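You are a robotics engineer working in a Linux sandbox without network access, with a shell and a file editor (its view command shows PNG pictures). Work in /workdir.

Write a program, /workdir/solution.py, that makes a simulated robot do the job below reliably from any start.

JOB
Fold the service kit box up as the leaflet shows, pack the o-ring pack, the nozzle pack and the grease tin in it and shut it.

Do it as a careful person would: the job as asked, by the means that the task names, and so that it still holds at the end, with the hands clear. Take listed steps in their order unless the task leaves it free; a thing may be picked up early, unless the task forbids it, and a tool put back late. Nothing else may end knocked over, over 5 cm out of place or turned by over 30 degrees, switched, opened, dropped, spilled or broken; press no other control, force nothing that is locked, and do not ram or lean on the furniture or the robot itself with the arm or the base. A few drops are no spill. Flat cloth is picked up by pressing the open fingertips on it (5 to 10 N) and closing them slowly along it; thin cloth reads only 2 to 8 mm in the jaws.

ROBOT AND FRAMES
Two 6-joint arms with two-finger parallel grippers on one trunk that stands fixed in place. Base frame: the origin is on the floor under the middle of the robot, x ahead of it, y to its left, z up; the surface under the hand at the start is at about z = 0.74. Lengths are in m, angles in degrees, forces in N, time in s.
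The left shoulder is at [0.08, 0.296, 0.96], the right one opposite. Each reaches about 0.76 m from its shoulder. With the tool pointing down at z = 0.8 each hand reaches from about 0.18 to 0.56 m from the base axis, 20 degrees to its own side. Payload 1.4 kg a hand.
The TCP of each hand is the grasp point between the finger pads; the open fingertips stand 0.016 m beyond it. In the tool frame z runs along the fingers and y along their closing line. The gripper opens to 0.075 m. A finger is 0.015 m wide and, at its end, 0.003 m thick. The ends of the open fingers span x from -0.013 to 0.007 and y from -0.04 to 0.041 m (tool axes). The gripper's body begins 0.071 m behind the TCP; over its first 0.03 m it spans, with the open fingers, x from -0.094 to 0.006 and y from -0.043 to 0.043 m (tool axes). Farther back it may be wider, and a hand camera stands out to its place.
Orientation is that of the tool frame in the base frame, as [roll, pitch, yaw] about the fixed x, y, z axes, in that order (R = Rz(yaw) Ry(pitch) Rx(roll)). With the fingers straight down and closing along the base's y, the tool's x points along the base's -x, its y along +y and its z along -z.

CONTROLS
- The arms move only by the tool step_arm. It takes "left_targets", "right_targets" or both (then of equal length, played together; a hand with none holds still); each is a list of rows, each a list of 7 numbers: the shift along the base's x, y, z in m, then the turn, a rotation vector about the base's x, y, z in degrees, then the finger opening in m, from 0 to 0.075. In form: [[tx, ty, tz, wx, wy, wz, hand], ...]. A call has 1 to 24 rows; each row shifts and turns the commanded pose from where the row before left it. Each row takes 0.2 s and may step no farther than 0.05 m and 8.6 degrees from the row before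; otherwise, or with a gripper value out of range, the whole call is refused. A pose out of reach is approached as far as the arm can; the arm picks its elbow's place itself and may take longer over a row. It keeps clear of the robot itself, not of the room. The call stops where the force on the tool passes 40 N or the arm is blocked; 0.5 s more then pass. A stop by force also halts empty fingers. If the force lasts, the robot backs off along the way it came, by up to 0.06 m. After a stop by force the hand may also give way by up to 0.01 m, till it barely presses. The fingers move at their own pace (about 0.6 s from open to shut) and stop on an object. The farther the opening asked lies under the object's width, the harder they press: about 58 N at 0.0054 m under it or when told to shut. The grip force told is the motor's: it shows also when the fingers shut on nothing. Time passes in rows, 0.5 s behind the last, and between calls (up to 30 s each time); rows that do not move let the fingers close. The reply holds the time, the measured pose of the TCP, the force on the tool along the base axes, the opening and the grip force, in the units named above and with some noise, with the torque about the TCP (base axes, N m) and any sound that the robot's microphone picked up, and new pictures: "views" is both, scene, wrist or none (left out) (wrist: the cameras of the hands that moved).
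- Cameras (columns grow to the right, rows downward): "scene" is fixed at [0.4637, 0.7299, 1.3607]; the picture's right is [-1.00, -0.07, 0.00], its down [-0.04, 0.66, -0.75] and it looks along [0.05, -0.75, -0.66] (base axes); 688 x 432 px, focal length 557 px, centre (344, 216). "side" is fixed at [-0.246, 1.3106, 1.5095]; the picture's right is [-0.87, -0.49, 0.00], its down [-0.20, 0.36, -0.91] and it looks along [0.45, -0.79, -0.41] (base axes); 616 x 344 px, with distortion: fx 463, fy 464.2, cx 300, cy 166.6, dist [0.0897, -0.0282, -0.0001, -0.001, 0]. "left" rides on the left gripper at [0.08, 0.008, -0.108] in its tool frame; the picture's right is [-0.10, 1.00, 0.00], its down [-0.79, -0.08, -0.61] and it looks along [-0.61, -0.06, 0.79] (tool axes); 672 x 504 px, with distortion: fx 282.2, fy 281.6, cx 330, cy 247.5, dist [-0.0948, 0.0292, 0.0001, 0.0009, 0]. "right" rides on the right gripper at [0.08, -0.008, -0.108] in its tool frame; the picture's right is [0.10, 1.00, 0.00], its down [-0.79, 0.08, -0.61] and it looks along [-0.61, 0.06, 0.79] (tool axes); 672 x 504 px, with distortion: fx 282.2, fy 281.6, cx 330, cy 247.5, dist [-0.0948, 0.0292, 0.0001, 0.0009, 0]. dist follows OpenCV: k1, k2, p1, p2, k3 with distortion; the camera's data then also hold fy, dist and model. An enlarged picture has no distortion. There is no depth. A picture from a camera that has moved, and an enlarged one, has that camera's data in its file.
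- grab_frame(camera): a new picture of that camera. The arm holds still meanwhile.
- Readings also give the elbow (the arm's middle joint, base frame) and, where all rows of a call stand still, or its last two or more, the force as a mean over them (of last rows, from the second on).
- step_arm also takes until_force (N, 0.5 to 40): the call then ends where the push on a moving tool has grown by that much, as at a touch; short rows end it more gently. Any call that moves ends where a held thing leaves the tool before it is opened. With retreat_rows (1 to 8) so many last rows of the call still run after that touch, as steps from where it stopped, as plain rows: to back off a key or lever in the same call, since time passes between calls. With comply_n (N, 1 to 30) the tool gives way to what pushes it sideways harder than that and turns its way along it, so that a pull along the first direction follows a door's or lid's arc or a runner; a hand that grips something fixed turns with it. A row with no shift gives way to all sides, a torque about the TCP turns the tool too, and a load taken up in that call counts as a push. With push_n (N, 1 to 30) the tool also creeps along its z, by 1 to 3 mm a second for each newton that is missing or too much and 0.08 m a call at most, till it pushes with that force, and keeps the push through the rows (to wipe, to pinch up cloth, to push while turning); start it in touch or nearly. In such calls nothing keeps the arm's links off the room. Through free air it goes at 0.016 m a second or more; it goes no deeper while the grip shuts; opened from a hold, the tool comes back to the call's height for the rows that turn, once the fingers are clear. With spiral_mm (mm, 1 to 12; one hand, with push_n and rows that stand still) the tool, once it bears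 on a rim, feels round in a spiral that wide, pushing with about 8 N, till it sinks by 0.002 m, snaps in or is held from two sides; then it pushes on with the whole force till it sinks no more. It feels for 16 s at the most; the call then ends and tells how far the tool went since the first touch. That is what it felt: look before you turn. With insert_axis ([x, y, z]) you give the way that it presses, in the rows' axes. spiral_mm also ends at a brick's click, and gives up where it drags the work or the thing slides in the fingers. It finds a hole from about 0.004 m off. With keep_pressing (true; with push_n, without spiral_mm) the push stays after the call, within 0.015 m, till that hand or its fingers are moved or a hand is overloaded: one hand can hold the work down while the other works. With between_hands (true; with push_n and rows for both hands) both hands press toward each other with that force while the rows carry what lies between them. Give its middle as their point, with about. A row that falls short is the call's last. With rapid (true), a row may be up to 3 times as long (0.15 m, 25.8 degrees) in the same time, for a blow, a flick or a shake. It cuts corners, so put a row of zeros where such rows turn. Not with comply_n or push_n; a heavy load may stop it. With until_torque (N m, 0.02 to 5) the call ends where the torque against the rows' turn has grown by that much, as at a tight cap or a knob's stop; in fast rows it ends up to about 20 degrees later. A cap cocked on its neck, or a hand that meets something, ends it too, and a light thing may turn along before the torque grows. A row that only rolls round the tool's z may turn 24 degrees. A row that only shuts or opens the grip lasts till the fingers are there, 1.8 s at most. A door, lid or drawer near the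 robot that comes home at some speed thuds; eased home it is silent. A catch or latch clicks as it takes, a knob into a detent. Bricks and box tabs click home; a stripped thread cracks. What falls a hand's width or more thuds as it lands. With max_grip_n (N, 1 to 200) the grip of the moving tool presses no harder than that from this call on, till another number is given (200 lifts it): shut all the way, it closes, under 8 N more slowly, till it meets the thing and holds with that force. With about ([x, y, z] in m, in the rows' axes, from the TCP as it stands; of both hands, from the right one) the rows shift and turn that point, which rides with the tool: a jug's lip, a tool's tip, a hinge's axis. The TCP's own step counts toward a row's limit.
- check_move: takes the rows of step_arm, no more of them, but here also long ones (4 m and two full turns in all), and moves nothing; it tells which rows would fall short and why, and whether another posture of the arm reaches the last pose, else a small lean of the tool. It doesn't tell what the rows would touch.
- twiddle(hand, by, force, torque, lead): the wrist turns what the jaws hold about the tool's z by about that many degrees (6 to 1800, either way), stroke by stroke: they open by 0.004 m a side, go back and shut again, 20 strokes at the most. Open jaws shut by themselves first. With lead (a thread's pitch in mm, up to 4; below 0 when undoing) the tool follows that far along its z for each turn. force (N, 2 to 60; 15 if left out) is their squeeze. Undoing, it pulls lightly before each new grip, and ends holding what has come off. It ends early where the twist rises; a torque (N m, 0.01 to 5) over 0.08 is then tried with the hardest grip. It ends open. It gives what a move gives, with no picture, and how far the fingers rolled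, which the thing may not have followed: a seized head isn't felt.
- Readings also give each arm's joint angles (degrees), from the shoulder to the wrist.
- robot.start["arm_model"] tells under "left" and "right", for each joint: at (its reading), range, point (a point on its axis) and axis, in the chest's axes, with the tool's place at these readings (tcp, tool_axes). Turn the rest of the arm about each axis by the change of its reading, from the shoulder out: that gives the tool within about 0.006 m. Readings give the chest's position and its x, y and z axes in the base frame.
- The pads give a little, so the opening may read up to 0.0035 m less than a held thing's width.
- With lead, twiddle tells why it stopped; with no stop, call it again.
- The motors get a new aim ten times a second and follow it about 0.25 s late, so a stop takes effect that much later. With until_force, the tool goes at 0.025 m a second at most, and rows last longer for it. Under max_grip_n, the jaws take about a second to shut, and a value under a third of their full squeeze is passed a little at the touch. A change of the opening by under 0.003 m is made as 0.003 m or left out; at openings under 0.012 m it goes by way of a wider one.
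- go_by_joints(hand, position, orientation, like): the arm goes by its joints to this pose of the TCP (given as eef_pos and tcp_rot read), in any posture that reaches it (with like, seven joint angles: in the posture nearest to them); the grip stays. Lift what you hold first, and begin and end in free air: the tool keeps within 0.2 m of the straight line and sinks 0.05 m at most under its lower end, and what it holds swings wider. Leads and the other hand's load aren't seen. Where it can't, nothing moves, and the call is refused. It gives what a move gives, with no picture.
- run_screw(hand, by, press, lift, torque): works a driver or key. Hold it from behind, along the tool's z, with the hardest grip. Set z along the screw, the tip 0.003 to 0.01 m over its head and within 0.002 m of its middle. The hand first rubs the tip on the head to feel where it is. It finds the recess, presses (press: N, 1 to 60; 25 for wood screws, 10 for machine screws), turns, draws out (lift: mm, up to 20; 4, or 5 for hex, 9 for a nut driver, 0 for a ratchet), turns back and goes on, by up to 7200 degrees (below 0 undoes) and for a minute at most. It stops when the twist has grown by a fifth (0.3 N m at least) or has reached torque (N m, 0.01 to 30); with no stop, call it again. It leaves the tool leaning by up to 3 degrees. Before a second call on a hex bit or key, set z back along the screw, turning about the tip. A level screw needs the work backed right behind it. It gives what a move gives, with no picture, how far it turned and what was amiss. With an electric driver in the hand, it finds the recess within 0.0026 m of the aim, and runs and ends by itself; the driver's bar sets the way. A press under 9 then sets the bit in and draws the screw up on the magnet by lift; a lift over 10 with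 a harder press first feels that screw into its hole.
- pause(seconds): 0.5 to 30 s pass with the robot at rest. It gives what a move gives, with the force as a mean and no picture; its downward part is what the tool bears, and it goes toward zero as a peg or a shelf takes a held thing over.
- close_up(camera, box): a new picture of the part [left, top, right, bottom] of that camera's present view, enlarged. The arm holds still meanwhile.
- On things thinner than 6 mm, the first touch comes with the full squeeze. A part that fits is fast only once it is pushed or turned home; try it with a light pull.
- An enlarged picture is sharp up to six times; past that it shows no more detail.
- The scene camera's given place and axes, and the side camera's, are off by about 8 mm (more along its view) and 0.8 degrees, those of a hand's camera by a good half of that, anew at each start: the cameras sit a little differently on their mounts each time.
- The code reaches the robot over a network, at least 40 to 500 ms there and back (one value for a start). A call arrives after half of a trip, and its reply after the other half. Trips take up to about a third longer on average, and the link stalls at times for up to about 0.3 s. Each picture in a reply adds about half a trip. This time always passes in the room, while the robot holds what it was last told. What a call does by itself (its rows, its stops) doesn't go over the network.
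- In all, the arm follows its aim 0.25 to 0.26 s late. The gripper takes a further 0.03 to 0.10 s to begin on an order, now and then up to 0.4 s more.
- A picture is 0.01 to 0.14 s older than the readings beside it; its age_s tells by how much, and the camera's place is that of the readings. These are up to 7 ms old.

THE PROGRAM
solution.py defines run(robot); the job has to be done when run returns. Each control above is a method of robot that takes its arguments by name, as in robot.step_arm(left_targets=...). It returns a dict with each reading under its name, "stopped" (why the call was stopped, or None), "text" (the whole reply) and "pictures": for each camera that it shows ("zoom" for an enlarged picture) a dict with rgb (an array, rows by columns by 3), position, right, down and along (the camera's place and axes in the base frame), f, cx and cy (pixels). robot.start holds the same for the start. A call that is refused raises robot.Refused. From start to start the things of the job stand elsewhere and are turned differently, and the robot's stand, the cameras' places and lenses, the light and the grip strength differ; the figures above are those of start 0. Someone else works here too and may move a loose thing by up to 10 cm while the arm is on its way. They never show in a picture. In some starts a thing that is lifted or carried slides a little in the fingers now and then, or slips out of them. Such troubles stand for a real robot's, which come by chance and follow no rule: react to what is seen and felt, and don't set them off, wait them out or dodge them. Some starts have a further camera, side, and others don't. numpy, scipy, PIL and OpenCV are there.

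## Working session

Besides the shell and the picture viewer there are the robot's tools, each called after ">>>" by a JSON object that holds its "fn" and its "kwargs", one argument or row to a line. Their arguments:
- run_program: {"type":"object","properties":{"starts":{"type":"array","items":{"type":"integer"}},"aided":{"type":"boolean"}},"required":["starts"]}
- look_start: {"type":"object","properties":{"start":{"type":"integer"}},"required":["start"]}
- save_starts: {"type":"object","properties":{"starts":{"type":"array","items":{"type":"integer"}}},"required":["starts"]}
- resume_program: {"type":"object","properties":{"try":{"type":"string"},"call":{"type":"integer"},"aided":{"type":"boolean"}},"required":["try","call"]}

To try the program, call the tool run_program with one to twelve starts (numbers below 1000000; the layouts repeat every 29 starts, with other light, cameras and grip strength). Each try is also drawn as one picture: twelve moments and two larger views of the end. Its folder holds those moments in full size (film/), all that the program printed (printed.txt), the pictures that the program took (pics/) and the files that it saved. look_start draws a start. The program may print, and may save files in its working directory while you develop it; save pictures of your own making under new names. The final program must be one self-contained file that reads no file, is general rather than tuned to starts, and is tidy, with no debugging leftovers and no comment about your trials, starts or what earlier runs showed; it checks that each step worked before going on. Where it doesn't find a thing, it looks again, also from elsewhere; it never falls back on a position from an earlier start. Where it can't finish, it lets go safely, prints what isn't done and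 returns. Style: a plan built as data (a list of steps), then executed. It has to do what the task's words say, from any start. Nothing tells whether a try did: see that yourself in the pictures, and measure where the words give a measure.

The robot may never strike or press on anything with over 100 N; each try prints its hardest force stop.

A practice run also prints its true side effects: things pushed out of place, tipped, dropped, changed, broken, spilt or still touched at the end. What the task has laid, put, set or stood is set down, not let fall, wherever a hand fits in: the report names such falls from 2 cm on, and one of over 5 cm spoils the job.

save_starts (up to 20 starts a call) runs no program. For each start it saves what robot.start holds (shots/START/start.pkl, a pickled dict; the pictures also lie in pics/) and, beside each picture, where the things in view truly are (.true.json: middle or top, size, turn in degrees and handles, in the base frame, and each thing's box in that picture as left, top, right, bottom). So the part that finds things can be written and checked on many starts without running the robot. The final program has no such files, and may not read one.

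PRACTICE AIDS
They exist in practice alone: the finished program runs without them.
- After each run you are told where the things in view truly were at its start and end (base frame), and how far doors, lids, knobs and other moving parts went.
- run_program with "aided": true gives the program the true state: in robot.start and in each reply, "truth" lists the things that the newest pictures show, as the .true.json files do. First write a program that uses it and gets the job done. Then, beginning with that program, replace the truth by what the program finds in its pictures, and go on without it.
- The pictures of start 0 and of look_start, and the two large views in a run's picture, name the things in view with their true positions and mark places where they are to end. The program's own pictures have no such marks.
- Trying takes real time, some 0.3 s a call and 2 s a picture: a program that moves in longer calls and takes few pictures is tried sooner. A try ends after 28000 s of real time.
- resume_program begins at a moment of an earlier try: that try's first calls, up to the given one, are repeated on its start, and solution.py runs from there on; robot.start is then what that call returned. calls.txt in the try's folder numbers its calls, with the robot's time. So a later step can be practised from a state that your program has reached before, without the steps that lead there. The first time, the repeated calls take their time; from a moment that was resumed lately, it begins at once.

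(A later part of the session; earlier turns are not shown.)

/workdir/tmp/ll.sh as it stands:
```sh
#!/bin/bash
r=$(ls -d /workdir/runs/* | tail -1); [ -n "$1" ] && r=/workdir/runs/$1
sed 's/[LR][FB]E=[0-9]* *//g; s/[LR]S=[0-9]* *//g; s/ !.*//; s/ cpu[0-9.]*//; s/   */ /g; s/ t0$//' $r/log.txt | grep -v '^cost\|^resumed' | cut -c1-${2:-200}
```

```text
truly, at the start (base frame, m): service kit box middle [0.45, -0.092, 0.741], turned -108.0 degrees; o-ring pack middle [0.484, 0.179, 0.749], turned -97.0 degrees; service kit box inside top [0.451, -0.092, 0.743], turned -108.0 degrees; nozzle pack middle [0.546, -0.371, 0.749], turned -138.0 degrees; grease tin middle [0.373, -0.279, 0.749], turned 40.0 degrees; service kit box inner wall middle [0.314, -0.047, 0.741], turned to -0.0 degrees (shut 90.0, open 0.0); service kit box wall top middle [0.338, -0.055, 0.741], turned to -0.0 degrees (shut 90.0, open 0.0); service kit box left front ear middle [0.394, 0.041, 0.741], turned to -0.0 degrees (shut 90.0, open 0.0); service kit box front wall middle [0.362, -0.063, 0.741], turned to -0.0 degrees (shut 90.0, open 0.0); service kit box right front ear middle [0.326, -0.166, 0.741], turned to -0.0 degrees (shut 90.0, open 0.0); service kit box right side middle [0.415, -0.196, 0.741], turned to 0.0 degrees (shut 90.0, open 0.0); service kit box left side middle [0.484, 0.012, 0.741], turned to 0.0 degrees (shut 90.0, open 0.0); service kit box right back ear middle [0.502, -0.224, 0.741], turned to 0.0 degrees (shut 90.0, open 0.0); service kit box back wall middle [0.537, -0.121, 0.741], turned to -0.0 degrees (shut 90.0, open 0.0); service kit box left back ear middle [0.57, -0.017, 0.741], turned to 0.0 degrees (shut 90.0, open 0.0); service kit box right lid wing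 middle [0.59, -0.243, 0.741], turned to 0.0 degrees (shut 90.0, open 0.0)
truly, at the end (base frame, m): service kit box middle [0.365, 0.026, 0.741], turned 180.0 degrees; o-ring pack middle [0.391, 0.052, 0.752], turned 178.0 degrees; service kit box inside top [0.365, 0.025, 0.743], turned 180.0 degrees; nozzle pack middle [0.387, -0.003, 0.752], turned 179.0 degrees; grease tin middle [0.319, 0.025, 0.752], turned 39.0 degrees; service kit box wall top middle [0.366, 0.092, 0.786], turned to 91.4 degrees (shut 90.0, open 0.0); service kit box right front ear middle [0.307, 0.092, 0.764], turned to 89.6 degrees (shut 90.0, open 0.0); service kit box front wall middle [0.366, 0.096, 0.764], turned to 89.4 degrees (shut 90.0, open 0.0); service kit box inner wall middle [0.366, 0.089, 0.764], turned to 87.7 degrees (shut 90.0, open 0.0); service kit box lid flap middle [0.366, 0.084, 0.767], turned to 86.2 degrees (shut 90.0, open 0.0); service kit box left front ear middle [0.424, 0.092, 0.764], turned to 89.6 degrees (shut 90.0, open 0.0); service kit box right back ear middle [0.304, -0.04, 0.764], turned to 89.3 degrees (shut 90.0, open 0.0); service kit box right side middle [0.279, 0.027, 0.764], turned to 89.4 degrees (shut 90.0, open 0.0); service kit box right lid wing middle [0.283, 0.022, 0.769], turned to 88.1 degrees (shut 90.0, open 0.0); service kit box lid middle [0.365, 0.019, 0.786], turned to 93.3 degrees (shut 90.0, open 0.0); service kit box back wall middle [0.365, -0.044, 0.764], turned to 87.2 degrees (shut 90.0, open 0.0)
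truly, parts that move: service kit box inner wall turns from 90 (shut) to 0 (open) degrees: -0 at the start, -0.9 to 108.6 on the way, 87.7 at the end; service kit box wall top turns from 90 (shut) to 0 (open) degrees: -0 at the start, -1.4 to 109.6 on the way, 91.4 at the end; service kit box left front ear turns from 90 (shut) to 0 (open) degrees: -0 at the start, -6.7 to 154.1 on the way, 89.6 at the end; service kit box front wall turns from 90 (shut) to 0 (open) degrees: -0 at the start, -0.1 to 90.6 on the way, 89.4 at the end; service kit box right front ear turns from 90 (shut) to 0 (open) degrees: -0 at the start, -6.7 to 153 on the way, 89.6 at the end; service kit box right side turns from 90 (shut) to 0 (open) degrees: 0 at the start, -0.1 to 139.5 on the way, 89.4 at the end; service kit box left side turns from 90 (shut) to 0 (open) degrees: 0 at the start, 0 to 139.4 on the way, 89.4 at the end; service kit box right back ear turns from 90 (shut) to 0 (open) degrees: 0 at the start, -7 to 150.8 on the way, 89.3 at the end
end call 745 real1913

start 16: the program ran to its end; ended at 1755 s after 862 calls; force stops 0; side effects: none; picture: runs/088_start16/film.png
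truly, at the start (base frame, m): service kit box middle [0.456, -0.035, 0.741], turned -66.0 degrees; o-ring pack middle [0.359, 0.193, 0.749], turned 9.0 degrees; service kit box inside top [0.457, -0.035, 0.743], turned -66.0 degrees; nozzle pack middle [0.393, -0.253, 0.749], turned 35.0 degrees; grease tin middle [0.518, -0.24, 0.749], turned 90.0 degrees; service kit box left front ear middle [0.326, 0.026, 0.741], turned to -0.0 degrees (shut 90.0, open 0.0); service kit box left side middle [0.412, 0.064, 0.741], turned to 0.0 degrees (shut 90.0, open 0.0); service kit box inner wall middle [0.325, -0.093, 0.741], turned to 0.0 degrees (shut 90.0, open 0.0); service kit box wall top middle [0.348, -0.083, 0.741], turned to -0.0 degrees (shut 90.0, open 0.0); service kit box front wall middle [0.372, -0.073, 0.741], turned to -0.0 degrees (shut 90.0, open 0.0); service kit box right front ear middle [0.414, -0.173, 0.741], turned to -0.0 degrees (shut 90.0, open 0.0); service kit box left back ear middle [0.495, 0.101, 0.741], turned to 0.0 degrees (shut 90.0, open 0.0); service kit box right side middle [0.5, -0.135, 0.741], turned to 0.0 degrees (shut 90.0, open 0.0); service kit box back wall middle [0.54, 0.002, 0.741], turned to -0.0 degrees (shut 90.0, open 0.0); service kit box left lid wing middle [0.581, 0.128, 0.741], turned to 0.0 degrees (shut 90.0, open 0.0); service kit box right back ear middle [0.583, -0.098, 0.741], turned to 0.0 degrees (shut 90.0, open 0.0)
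truly, at the end (base frame, m): service kit box middle [0.364, 0.03, 0.741], turned -179.0 degrees; o-ring pack middle [0.39, 0.056, 0.752], turned 0.0 degrees; service kit box inside top [0.364, 0.028, 0.743], turned -179.0 degrees; nozzle pack middle [0.392, 0.002, 0.752], turned 1.0 degrees; grease tin middle [0.317, 0.027, 0.752], turned 60.0 degrees; service kit box wall top middle [0.363, 0.096, 0.787], turned to 87.9 degrees (shut 90.0, open 0.0); service kit box right front ear middle [0.304, 0.094, 0.764], turned to 89.6 degrees (shut 90.0, open 0.0); service kit box front wall middle [0.363, 0.099, 0.764], turned to 89.3 degrees (shut 90.0, open 0.0); service kit box inner wall middle [0.363, 0.092, 0.765], turned to 91.2 degrees (shut 90.0, open 0.0); service kit box lid flap middle [0.363, 0.088, 0.762], turned to 87.2 degrees (shut 90.0, open 0.0); service kit box left front ear middle [0.421, 0.096, 0.764], turned to 89.6 degrees (shut 90.0, open 0.0); service kit box right back ear middle [0.304, -0.037, 0.764], turned to 89.6 degrees (shut 90.0, open 0.0); service kit box right side middle [0.277, 0.028, 0.764], turned to 89.5 degrees (shut 90.0, open 0.0); service kit box right lid wing middle [0.281, 0.025, 0.766], turned to 87.8 degrees (shut 90.0, open 0.0); service kit box lid middle [0.364, 0.024, 0.783], turned to 93.0 degrees (shut 90.0, open 0.0); service kit box back wall middle [0.365, -0.04, 0.764], turned to 90.0 degrees (shut 90.0, open 0.0)
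truly, parts that move: service kit box left front ear turns from 90 (shut) to 0 (open) degrees: -0 at the start, -7.1 to 153.8 on the way, 89.6 at the end; service kit box left side turns from 90 (shut) to 0 (open) degrees: 0 at the start, -0.1 to 139.6 on the way, 89.5 at the end; service kit box inner wall turns from 90 (shut) to 0 (open) degrees: 0 at the start, -0.8 to 108.2 on the way, 91.2 at the end; service kit box wall top turns from 90 (shut) to 0 (open) degrees: -0 at the start, -1.3 to 109.9 on the way, 87.9 at the end; service kit box front wall turns from 90 (shut) to 0 (open) degrees: -0 at the start, -0.1 to 90.5 on the way, 89.3 at the end; service kit box right front ear turns from 90 (shut) to 0 (open) degrees: -0 at the start, -6.1 to 155.8 on the way, 89.6 at the end; service kit box left back ear turns from 90 (shut) to 0 (open) degrees: 0 at the start, -7.4 to 152.1 on the way, 89.6 at the end; service kit box right side turns from 90 (shut) to 0 (open) degrees: 0 at the start, -0.1 to 138.8 on the way, 89.5 at the end
end call 859 real2098

start 17: the program ran to its end; ended at 721 s after 418 calls; force stops 0; side effects: none; picture: runs/088_start17/film.png
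truly, at the start (base frame, m): service kit box middle [0.289, 0.004, 0.741], turned -76.0 degrees; o-ring pack middle [0.425, 0.3, 0.749], turned -10.0 degrees; service kit box inside top [0.29, 0.004, 0.743], turned -76.0 degrees; nozzle pack middle [0.481, -0.155, 0.749], turned 37.0 degrees; grease tin middle [0.331, -0.24, 0.749], turned -154.0 degrees; service kit box left back ear middle [0.352, 0.131, 0.741], turned to 0.0 degrees (shut 90.0, open 0.0); service kit box left side middle [0.263, 0.11, 0.741], turned to 0.0 degrees (shut 90.0, open 0.0); service kit box right side middle [0.314, -0.102, 0.741], turned to 0.0 degrees (shut 90.0, open 0.0); service kit box back wall middle [0.378, 0.025, 0.741], turned to -0.0 degrees (shut 90.0, open 0.0); service kit box left lid wing middle [0.441, 0.142, 0.741], turned to 0.0 degrees (shut 90.0, open 0.0); service kit box right back ear middle [0.403, -0.081, 0.741], turned to 0.0 degrees (shut 90.0, open 0.0); service kit box left front ear middle [0.171, 0.088, 0.741], turned to -0.0 degrees (shut 90.0, open 0.0); service kit box right front ear middle [0.223, -0.124, 0.741], turned to -0.0 degrees (shut 90.0, open 0.0); service kit box lid middle [0.462, 0.046, 0.741], turned to -0.0 degrees (shut 90.0, open 0.0); service kit box front wall middle [0.199, -0.018, 0.741], turned to -0.0 degrees (shut 90.0, open 0.0); service kit box wall top middle [0.174, -0.024, 0.741], turned to -0.0 degrees (shut 90.0, open 0.0)
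truly, at the end (base frame, m): service kit box middle [0.367, -0.003, 0.742], turned -88.0 degrees; o-ring pack middle [0.515, 0.262, 0.749], turned 1.0 degrees; service kit box inside top [0.369, -0.003, 0.743], turned -88.0 degrees; nozzle pack middle [0.52, -0.264, 0.749], turned 1.0 degrees; grease tin middle [0.41, -0.315, 0.749], turned -153.0 degrees; service kit box right front ear middle [0.276, -0.115, 0.742], turned to 0.3 degrees (shut 90.0, open 0.0); service kit box left front ear middle [0.269, 0.103, 0.742], turned to -0.0 degrees (shut 90.0, open 0.0); service kit box right side middle [0.37, -0.113, 0.742], turned to -0.1 degrees (shut 90.0, open 0.0); service kit box left side middle [0.364, 0.106, 0.742], turned to 0.5 degrees (shut 90.0, open 0.0); service kit box right back ear middle [0.461, -0.11, 0.742], turned to 1.0 degrees (shut 90.0, open 0.0); adjusting knob middle [0.405, -0.52, 0.853], turned -90.0 degrees; service kit box left back ear middle [0.455, 0.108, 0.742], turned to -0.0 degrees (shut 90.0, open 0.0); service kit box front wall middle [0.275, -0.006, 0.742], turned to -0.0 degrees (shut 90.0, open 0.0); service kit box wall top middle [0.249, -0.007, 0.742], turned to 0.0 degrees (shut 90.0, open 0.0); service kit box inner wall middle [0.224, -0.008, 0.742], turned to 0.0 degrees (shut 90.0, open 0.0); service kit box back wall middle [0.459, -0.001, 0.742], turned to -0.0 degrees (shut 90.0, open 0.0)
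truly, parts that move: service kit box left back ear turns from 90 (shut) to 0 (open) degrees: 0 at the start, -0.2 to 0.3 on the way, -0 at the end; service kit box left side turns from 90 (shut) to 0 (open) degrees: 0 at the start, 0 to 3.2 on the way, 0.5 at the end; service kit box right side turns from 90 (shut) to 0 (open) degrees: 0 at the start, -0.3 to 13.6 on the way, -0.1 at the end; service kit box back wall turns from 90 (shut) to 0 (open) degrees: -0 at the start, -0.2 to 2.6 on the way, -0 at the end; service kit box left lid wing turns from 90 (shut) to 0 (open) degrees: 0 at the start, 0 to 0 on the way, -0 at the end; service kit box right back ear turns from 90 (shut) to 0 (open) degrees: 0 at the start, 0 to 1 on the way, 1 at the end; service kit box left front ear turns from 90 (shut) to 0 (open) degrees: -0 at the start, -0.2 to 0.4 on the way, -0 at the end; service kit box right front ear turns from 90 (shut) to 0 (open) degrees: -0 at the start, -0 to 0.3 on the way, 0.3 at the end
FAILED lift the right side cannot lift the right side

start 18: the program ran to its end; ended at 1396 s after 752 calls; force stops 0; side effects: none; picture: runs/088_start18/film.png
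truly, at the start (base frame, m): service kit box middle [0.361, 0.07, 0.741], turned -77.0 degrees; o-ring pack middle [0.482, 0.291, 0.749], turned -39.0 degrees; service kit box inside top [0.362, 0.07, 0.743], turned -77.0 degrees; nozzle pack middle [0.555, -0.155, 0.749], turned 150.0 degrees; grease tin middle [0.392, -0.169, 0.749], turned 76.0 degrees; service kit box right front ear middle [0.293, -0.057, 0.741], turned to -0.0 degrees (shut 90.0, open 0.0); service kit box left side middle [0.337, 0.176, 0.741], turned to 0.0 degrees (shut 90.0, open 0.0); service kit box left front ear middle [0.245, 0.155, 0.741], turned to -0.0 degrees (shut 90.0, open 0.0); service kit box right side middle [0.385, -0.037, 0.741], turned to 0.0 degrees (shut 90.0, open 0.0); service kit box front wall middle [0.271, 0.049, 0.741], turned to -0.0 degrees (shut 90.0, open 0.0); service kit box left back ear middle [0.426, 0.196, 0.741], turned to 0.0 degrees (shut 90.0, open 0.0); service kit box wall top middle [0.246, 0.044, 0.741], turned to -0.0 degrees (shut 90.0, open 0.0); service kit box inner wall middle [0.221, 0.038, 0.741], turned to 0.0 degrees (shut 90.0, open 0.0); service kit box back wall middle [0.45, 0.09, 0.741], turned to -0.0 degrees (shut 90.0, open 0.0); service kit box right back ear middle [0.474, -0.016, 0.741], turned to 0.0 degrees (shut 90.0, open 0.0); service kit box left lid wing middle [0.515, 0.206, 0.741], turned to 0.0 degrees (shut 90.0, open 0.0)
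truly, at the end (base frame, m): service kit box middle [0.376, 0.03, 0.741], turned -180.0 degrees; o-ring pack middle [0.406, 0.054, 0.752], turned 1.0 degrees; service kit box inside top [0.376, 0.029, 0.743], turned -180.0 degrees; nozzle pack middle [0.401, 0.002, 0.752], turned -179.0 degrees; grease tin middle [0.326, 0.027, 0.752], turned 77.0 degrees; service kit box wall top middle [0.375, 0.096, 0.787], turned to 81.7 degrees (shut 90.0, open 0.0); service kit box right front ear middle [0.317, 0.096, 0.764], turned to 89.6 degrees (shut 90.0, open 0.0); service kit box front wall middle [0.375, 0.1, 0.764], turned to 89.4 degrees (shut 90.0, open 0.0); service kit box inner wall middle [0.375, 0.092, 0.765], turned to 97.3 degrees (shut 90.0, open 0.0); service kit box lid flap middle [0.375, 0.088, 0.762], turned to 84.8 degrees (shut 90.0, open 0.0); service kit box left front ear middle [0.433, 0.097, 0.764], turned to 89.6 degrees (shut 90.0, open 0.0); service kit box right back ear middle [0.315, -0.036, 0.764], turned to 90.8 degrees (shut 90.0, open 0.0); service kit box right side middle [0.289, 0.03, 0.764], turned to 89.7 degrees (shut 90.0, open 0.0); service kit box right lid wing middle [0.293, 0.025, 0.766], turned to 88.1 degrees (shut 90.0, open 0.0); service kit box back wall middle [0.376, -0.04, 0.764], turned to 87.8 degrees (shut 90.0, open 0.0); service kit box lid middle [0.376, 0.024, 0.783], turned to 94.9 degrees (shut 90.0, open 0.0)
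truly, parts that move: service kit box right front ear turns from 90 (shut) to 0 (open) degrees: -0 at the start, -7.2 to 150.3 on the way, 89.6 at the end; service kit box left side turns from 90 (shut) to 0 (open) degrees: 0 at the start, -0.1 to 139.5 on the way, 88.8 at the end; service kit box left front ear turns from 90 (shut) to 0 (open) degrees: -0 at the start, -6.7 to 157 on the way, 89.6 at the end; service kit box right side turns from 90 (shut) to 0 (open) degrees: 0 at the start, -0.1 to 139.7 on the way, 89.7 at the end; service kit box front wall turns from 90 (shut) to 0 (open) degrees: -0 at the start, -0.1 to 90.7 on the way, 89.4 at the end; service kit box left back ear turns from 90 (shut) to 0 (open) degrees: 0 at the start, -7 to 152.4 on the way, 90.8 at the end; service kit box wall top turns from 90 (shut) to 0 (open) degrees: -0 at the start, -1.6 to 98.2 on the way, 81.7 at the end; service kit box inner wall turns from 90 (shut) to 0 (open) degrees: 0 at the start, -1.1 to 111.4 on the way, 97.3 at the end
end call 749 real1761
```

```bash
cd /workdir; ls; cat tmp/ex.sh; cat tmp/lc.sh; tmp/ex.sh 088 | head -150
```

```text
__pycache__
build.sh
exp
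pics
runs
shots
solution.py
src
start0
tmp
#!/bin/bash
# unusual events of runs: ex.sh 068
for d in /workdir/runs/$1_start*; do echo "== ${d##*/}"; python3 - $d <<'PY'
import sys,re
step=None;n=0;out=[]
def flush():
    if out or n>1+need and not step.startswith('[2]'): print(' ',step[:34],f'x{n}',' | '.join(out)[:int(400)])
need=0
for l in open(sys.argv[1]+'/log.txt'):
    if l.startswith('['):
        if step: flush()
        step=l.split(' call')[0];n=0;out=[];need=0
    elif l.startswith('  look'):
        n+=1
        if re.match(r'  look\d+x',l): out.append(l.split()[0]+' '+l.split()[3])
    elif l.startswith('  >'):
        need+=1
        if not l.startswith(('  > bring','  > make','  > clear')): out.append(l.strip()[:22])
    elif l.startswith('  call'):
        if 'click' in l and len(l)<50: continue
        out.append(re.sub(r"out of reach, approached as far as the arm can: row \d+|the commanded pose is now.*|\(1 is at the shoulder\)|['\[\]]|stopped in ",'',l.strip())[:105])
    elif l.startswith(('Trouble','FAILED')): out.append('T:'+l.strip().split(': ')[-1][:40])
flush()
PY
done
#!/bin/bash
/workdir/tmp/ll.sh "$1" "${2:-200}" | sed 's/\. / /g; s/\.\]/]/g; s/\[ /[/g; s/-0\([] ]\)/0\1/g'
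== 088_start1
  [15] lock the front wall x1 call 442 row 2 (left hand): the held thing left the tool;  | call 445 "left hand  (row 1: the arm cant take that pose from this posture; short by 0.0 m and 3.0 degree | call 466 "left hand  (row 1: the arm cant take that pose from this posture; short by 0.0 m and 4.0 degree
  [17] fold the right wing x3 call 557 "right hand  (row 1: the arm would meet the robots body; short by 0.007 m and 2.0 degrees)" | T:a hand fell short of its way | call 562 "right hand  (row 1: the arm would meet the robots body; short by 0.007 m and 0.0 degrees)"
  [20] pack the nozzle pack x1 look706x3 trust0.81
  [22] shut the box x1 look779x2 trust0.80
== 088_start10
  [15] lock the front wall x1 call 484 row 2 (left hand): the held thing left the tool; 
  [22] shut the box x1 look800x3 trust0.76
== 088_start13
  [4] lift the right side x2 call 184 row 4 (right hand): the force on the tool passed its limit at 40 N (the readings are from after  | T:the force on the tool passed its limit a
  [15] lock the front wall x5 call 502 row 2 (left hand): the force on the tool passed its limit at 40 N (the readings are from after t | look578x3 trust0.79 | T:FAILED lock the front wall cannot lock t
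== 088_start14
  [3] calibrate close to the blank x5 T:the right hand does not reach [ 0.6 -0.3
  [5] lift the left side x2 call 234 row 10 (right hand): the held thing left the tool;  | T:the held thing left the tool; the comman
  [15] lock the front wall x1 call 521 row 3 (left hand): the held thing left the tool; 
  [22] shut the box x1 look814x3 trust0.76
== 088_start15
  [15] lock the front wall x1 call 439 row 3 (left hand): the held thing left the tool; 
  [16] raise the back wall and fold  x2 look522x3 trust0.79
  [22] shut the box x1 look745x3 trust0.78
== 088_start16
  [5] lift the left side x2 
  [13] lift the front wall x2 
  [15] lock the front wall x1 look576x2 trust0.85
  [22] shut the box x1 look859x3 trust0.74
== 088_start17
  [2] lay the blank straight x5 call 61 "left hand  (row 4: the arm would meet the robots body; short by 0.005 m and 2.0 degrees)" | call 62 "left hand  (row 1: the arm would meet the robots body; short by 0.004 m and 2.0 degrees)" | call 64 "left hand  (row 1: the arm would meet the robots body; short by 0.009 m and 2.0 degrees)" | T:a hand fell short of its way
  [4] lift the right side x5 T:FAILED lift the right side cannot lift t
== 088_start18
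  [22] shut the box x1 look749x3 trust0.79
== 088_start3
  [3] calibrate close to the blank x6 T:the nozzle pack is not held properly
  [15] lock the front wall x1 call 527 row 2 (left hand): the held thing left the tool;  | look562x2 trust0.83
  [17] fold the right wing x3 call 628 "right hand  (row 3: the arm would meet the robots body; short by 0.008 m and 3.0 degrees)" | T:a hand fell short of its way | call 653 "right hand  (row 3: the arm would meet the robots body; short by 0.004 m and 1.0 degrees)"
  [21] pack the grease tin x1 call 796 "right hand  (row 1: the arm cant take that pose from this posture; short by 0.0 m and 3.0 degre
  [22] shut the box x1 look863x3 trust0.67
== 088_start4
  [15] lock the front wall x1 look531x2 trust0.87
  [17] fold the right wing x6 call 603 "right hand  (row 2: the arm would meet the robots body; short by 0.009 m and 3.0 degrees)" | T:a hand fell short of its way | call 628 "right hand  (row 2: the arm would meet the robots body; short by 0.006 m and 2.0 degrees)" | T:a hand fell short of its way | call 653 "right hand  (row 3: the arm would meet the robots body; short by 0.014 m and 5.0 degrees)" | T:a hand fell short of it
== 088_start6
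  [15] lock the front wall x1 look535x3 trust0.83
  [17] fold the right wing x2 call 608 "right hand  (row 1: the arm cant take that pose from this posture; short by 0.0 m and 3.0 degre
  [19] pack the o-ring pack x3 
  [22] shut the box x1 look809x3 trust0.72
== 088_start9
  [15] lock the front wall x1 call 511 row 2 (left hand): the held thing left the tool; 
  [22] shut the box x1 look800x3 trust0.76
```

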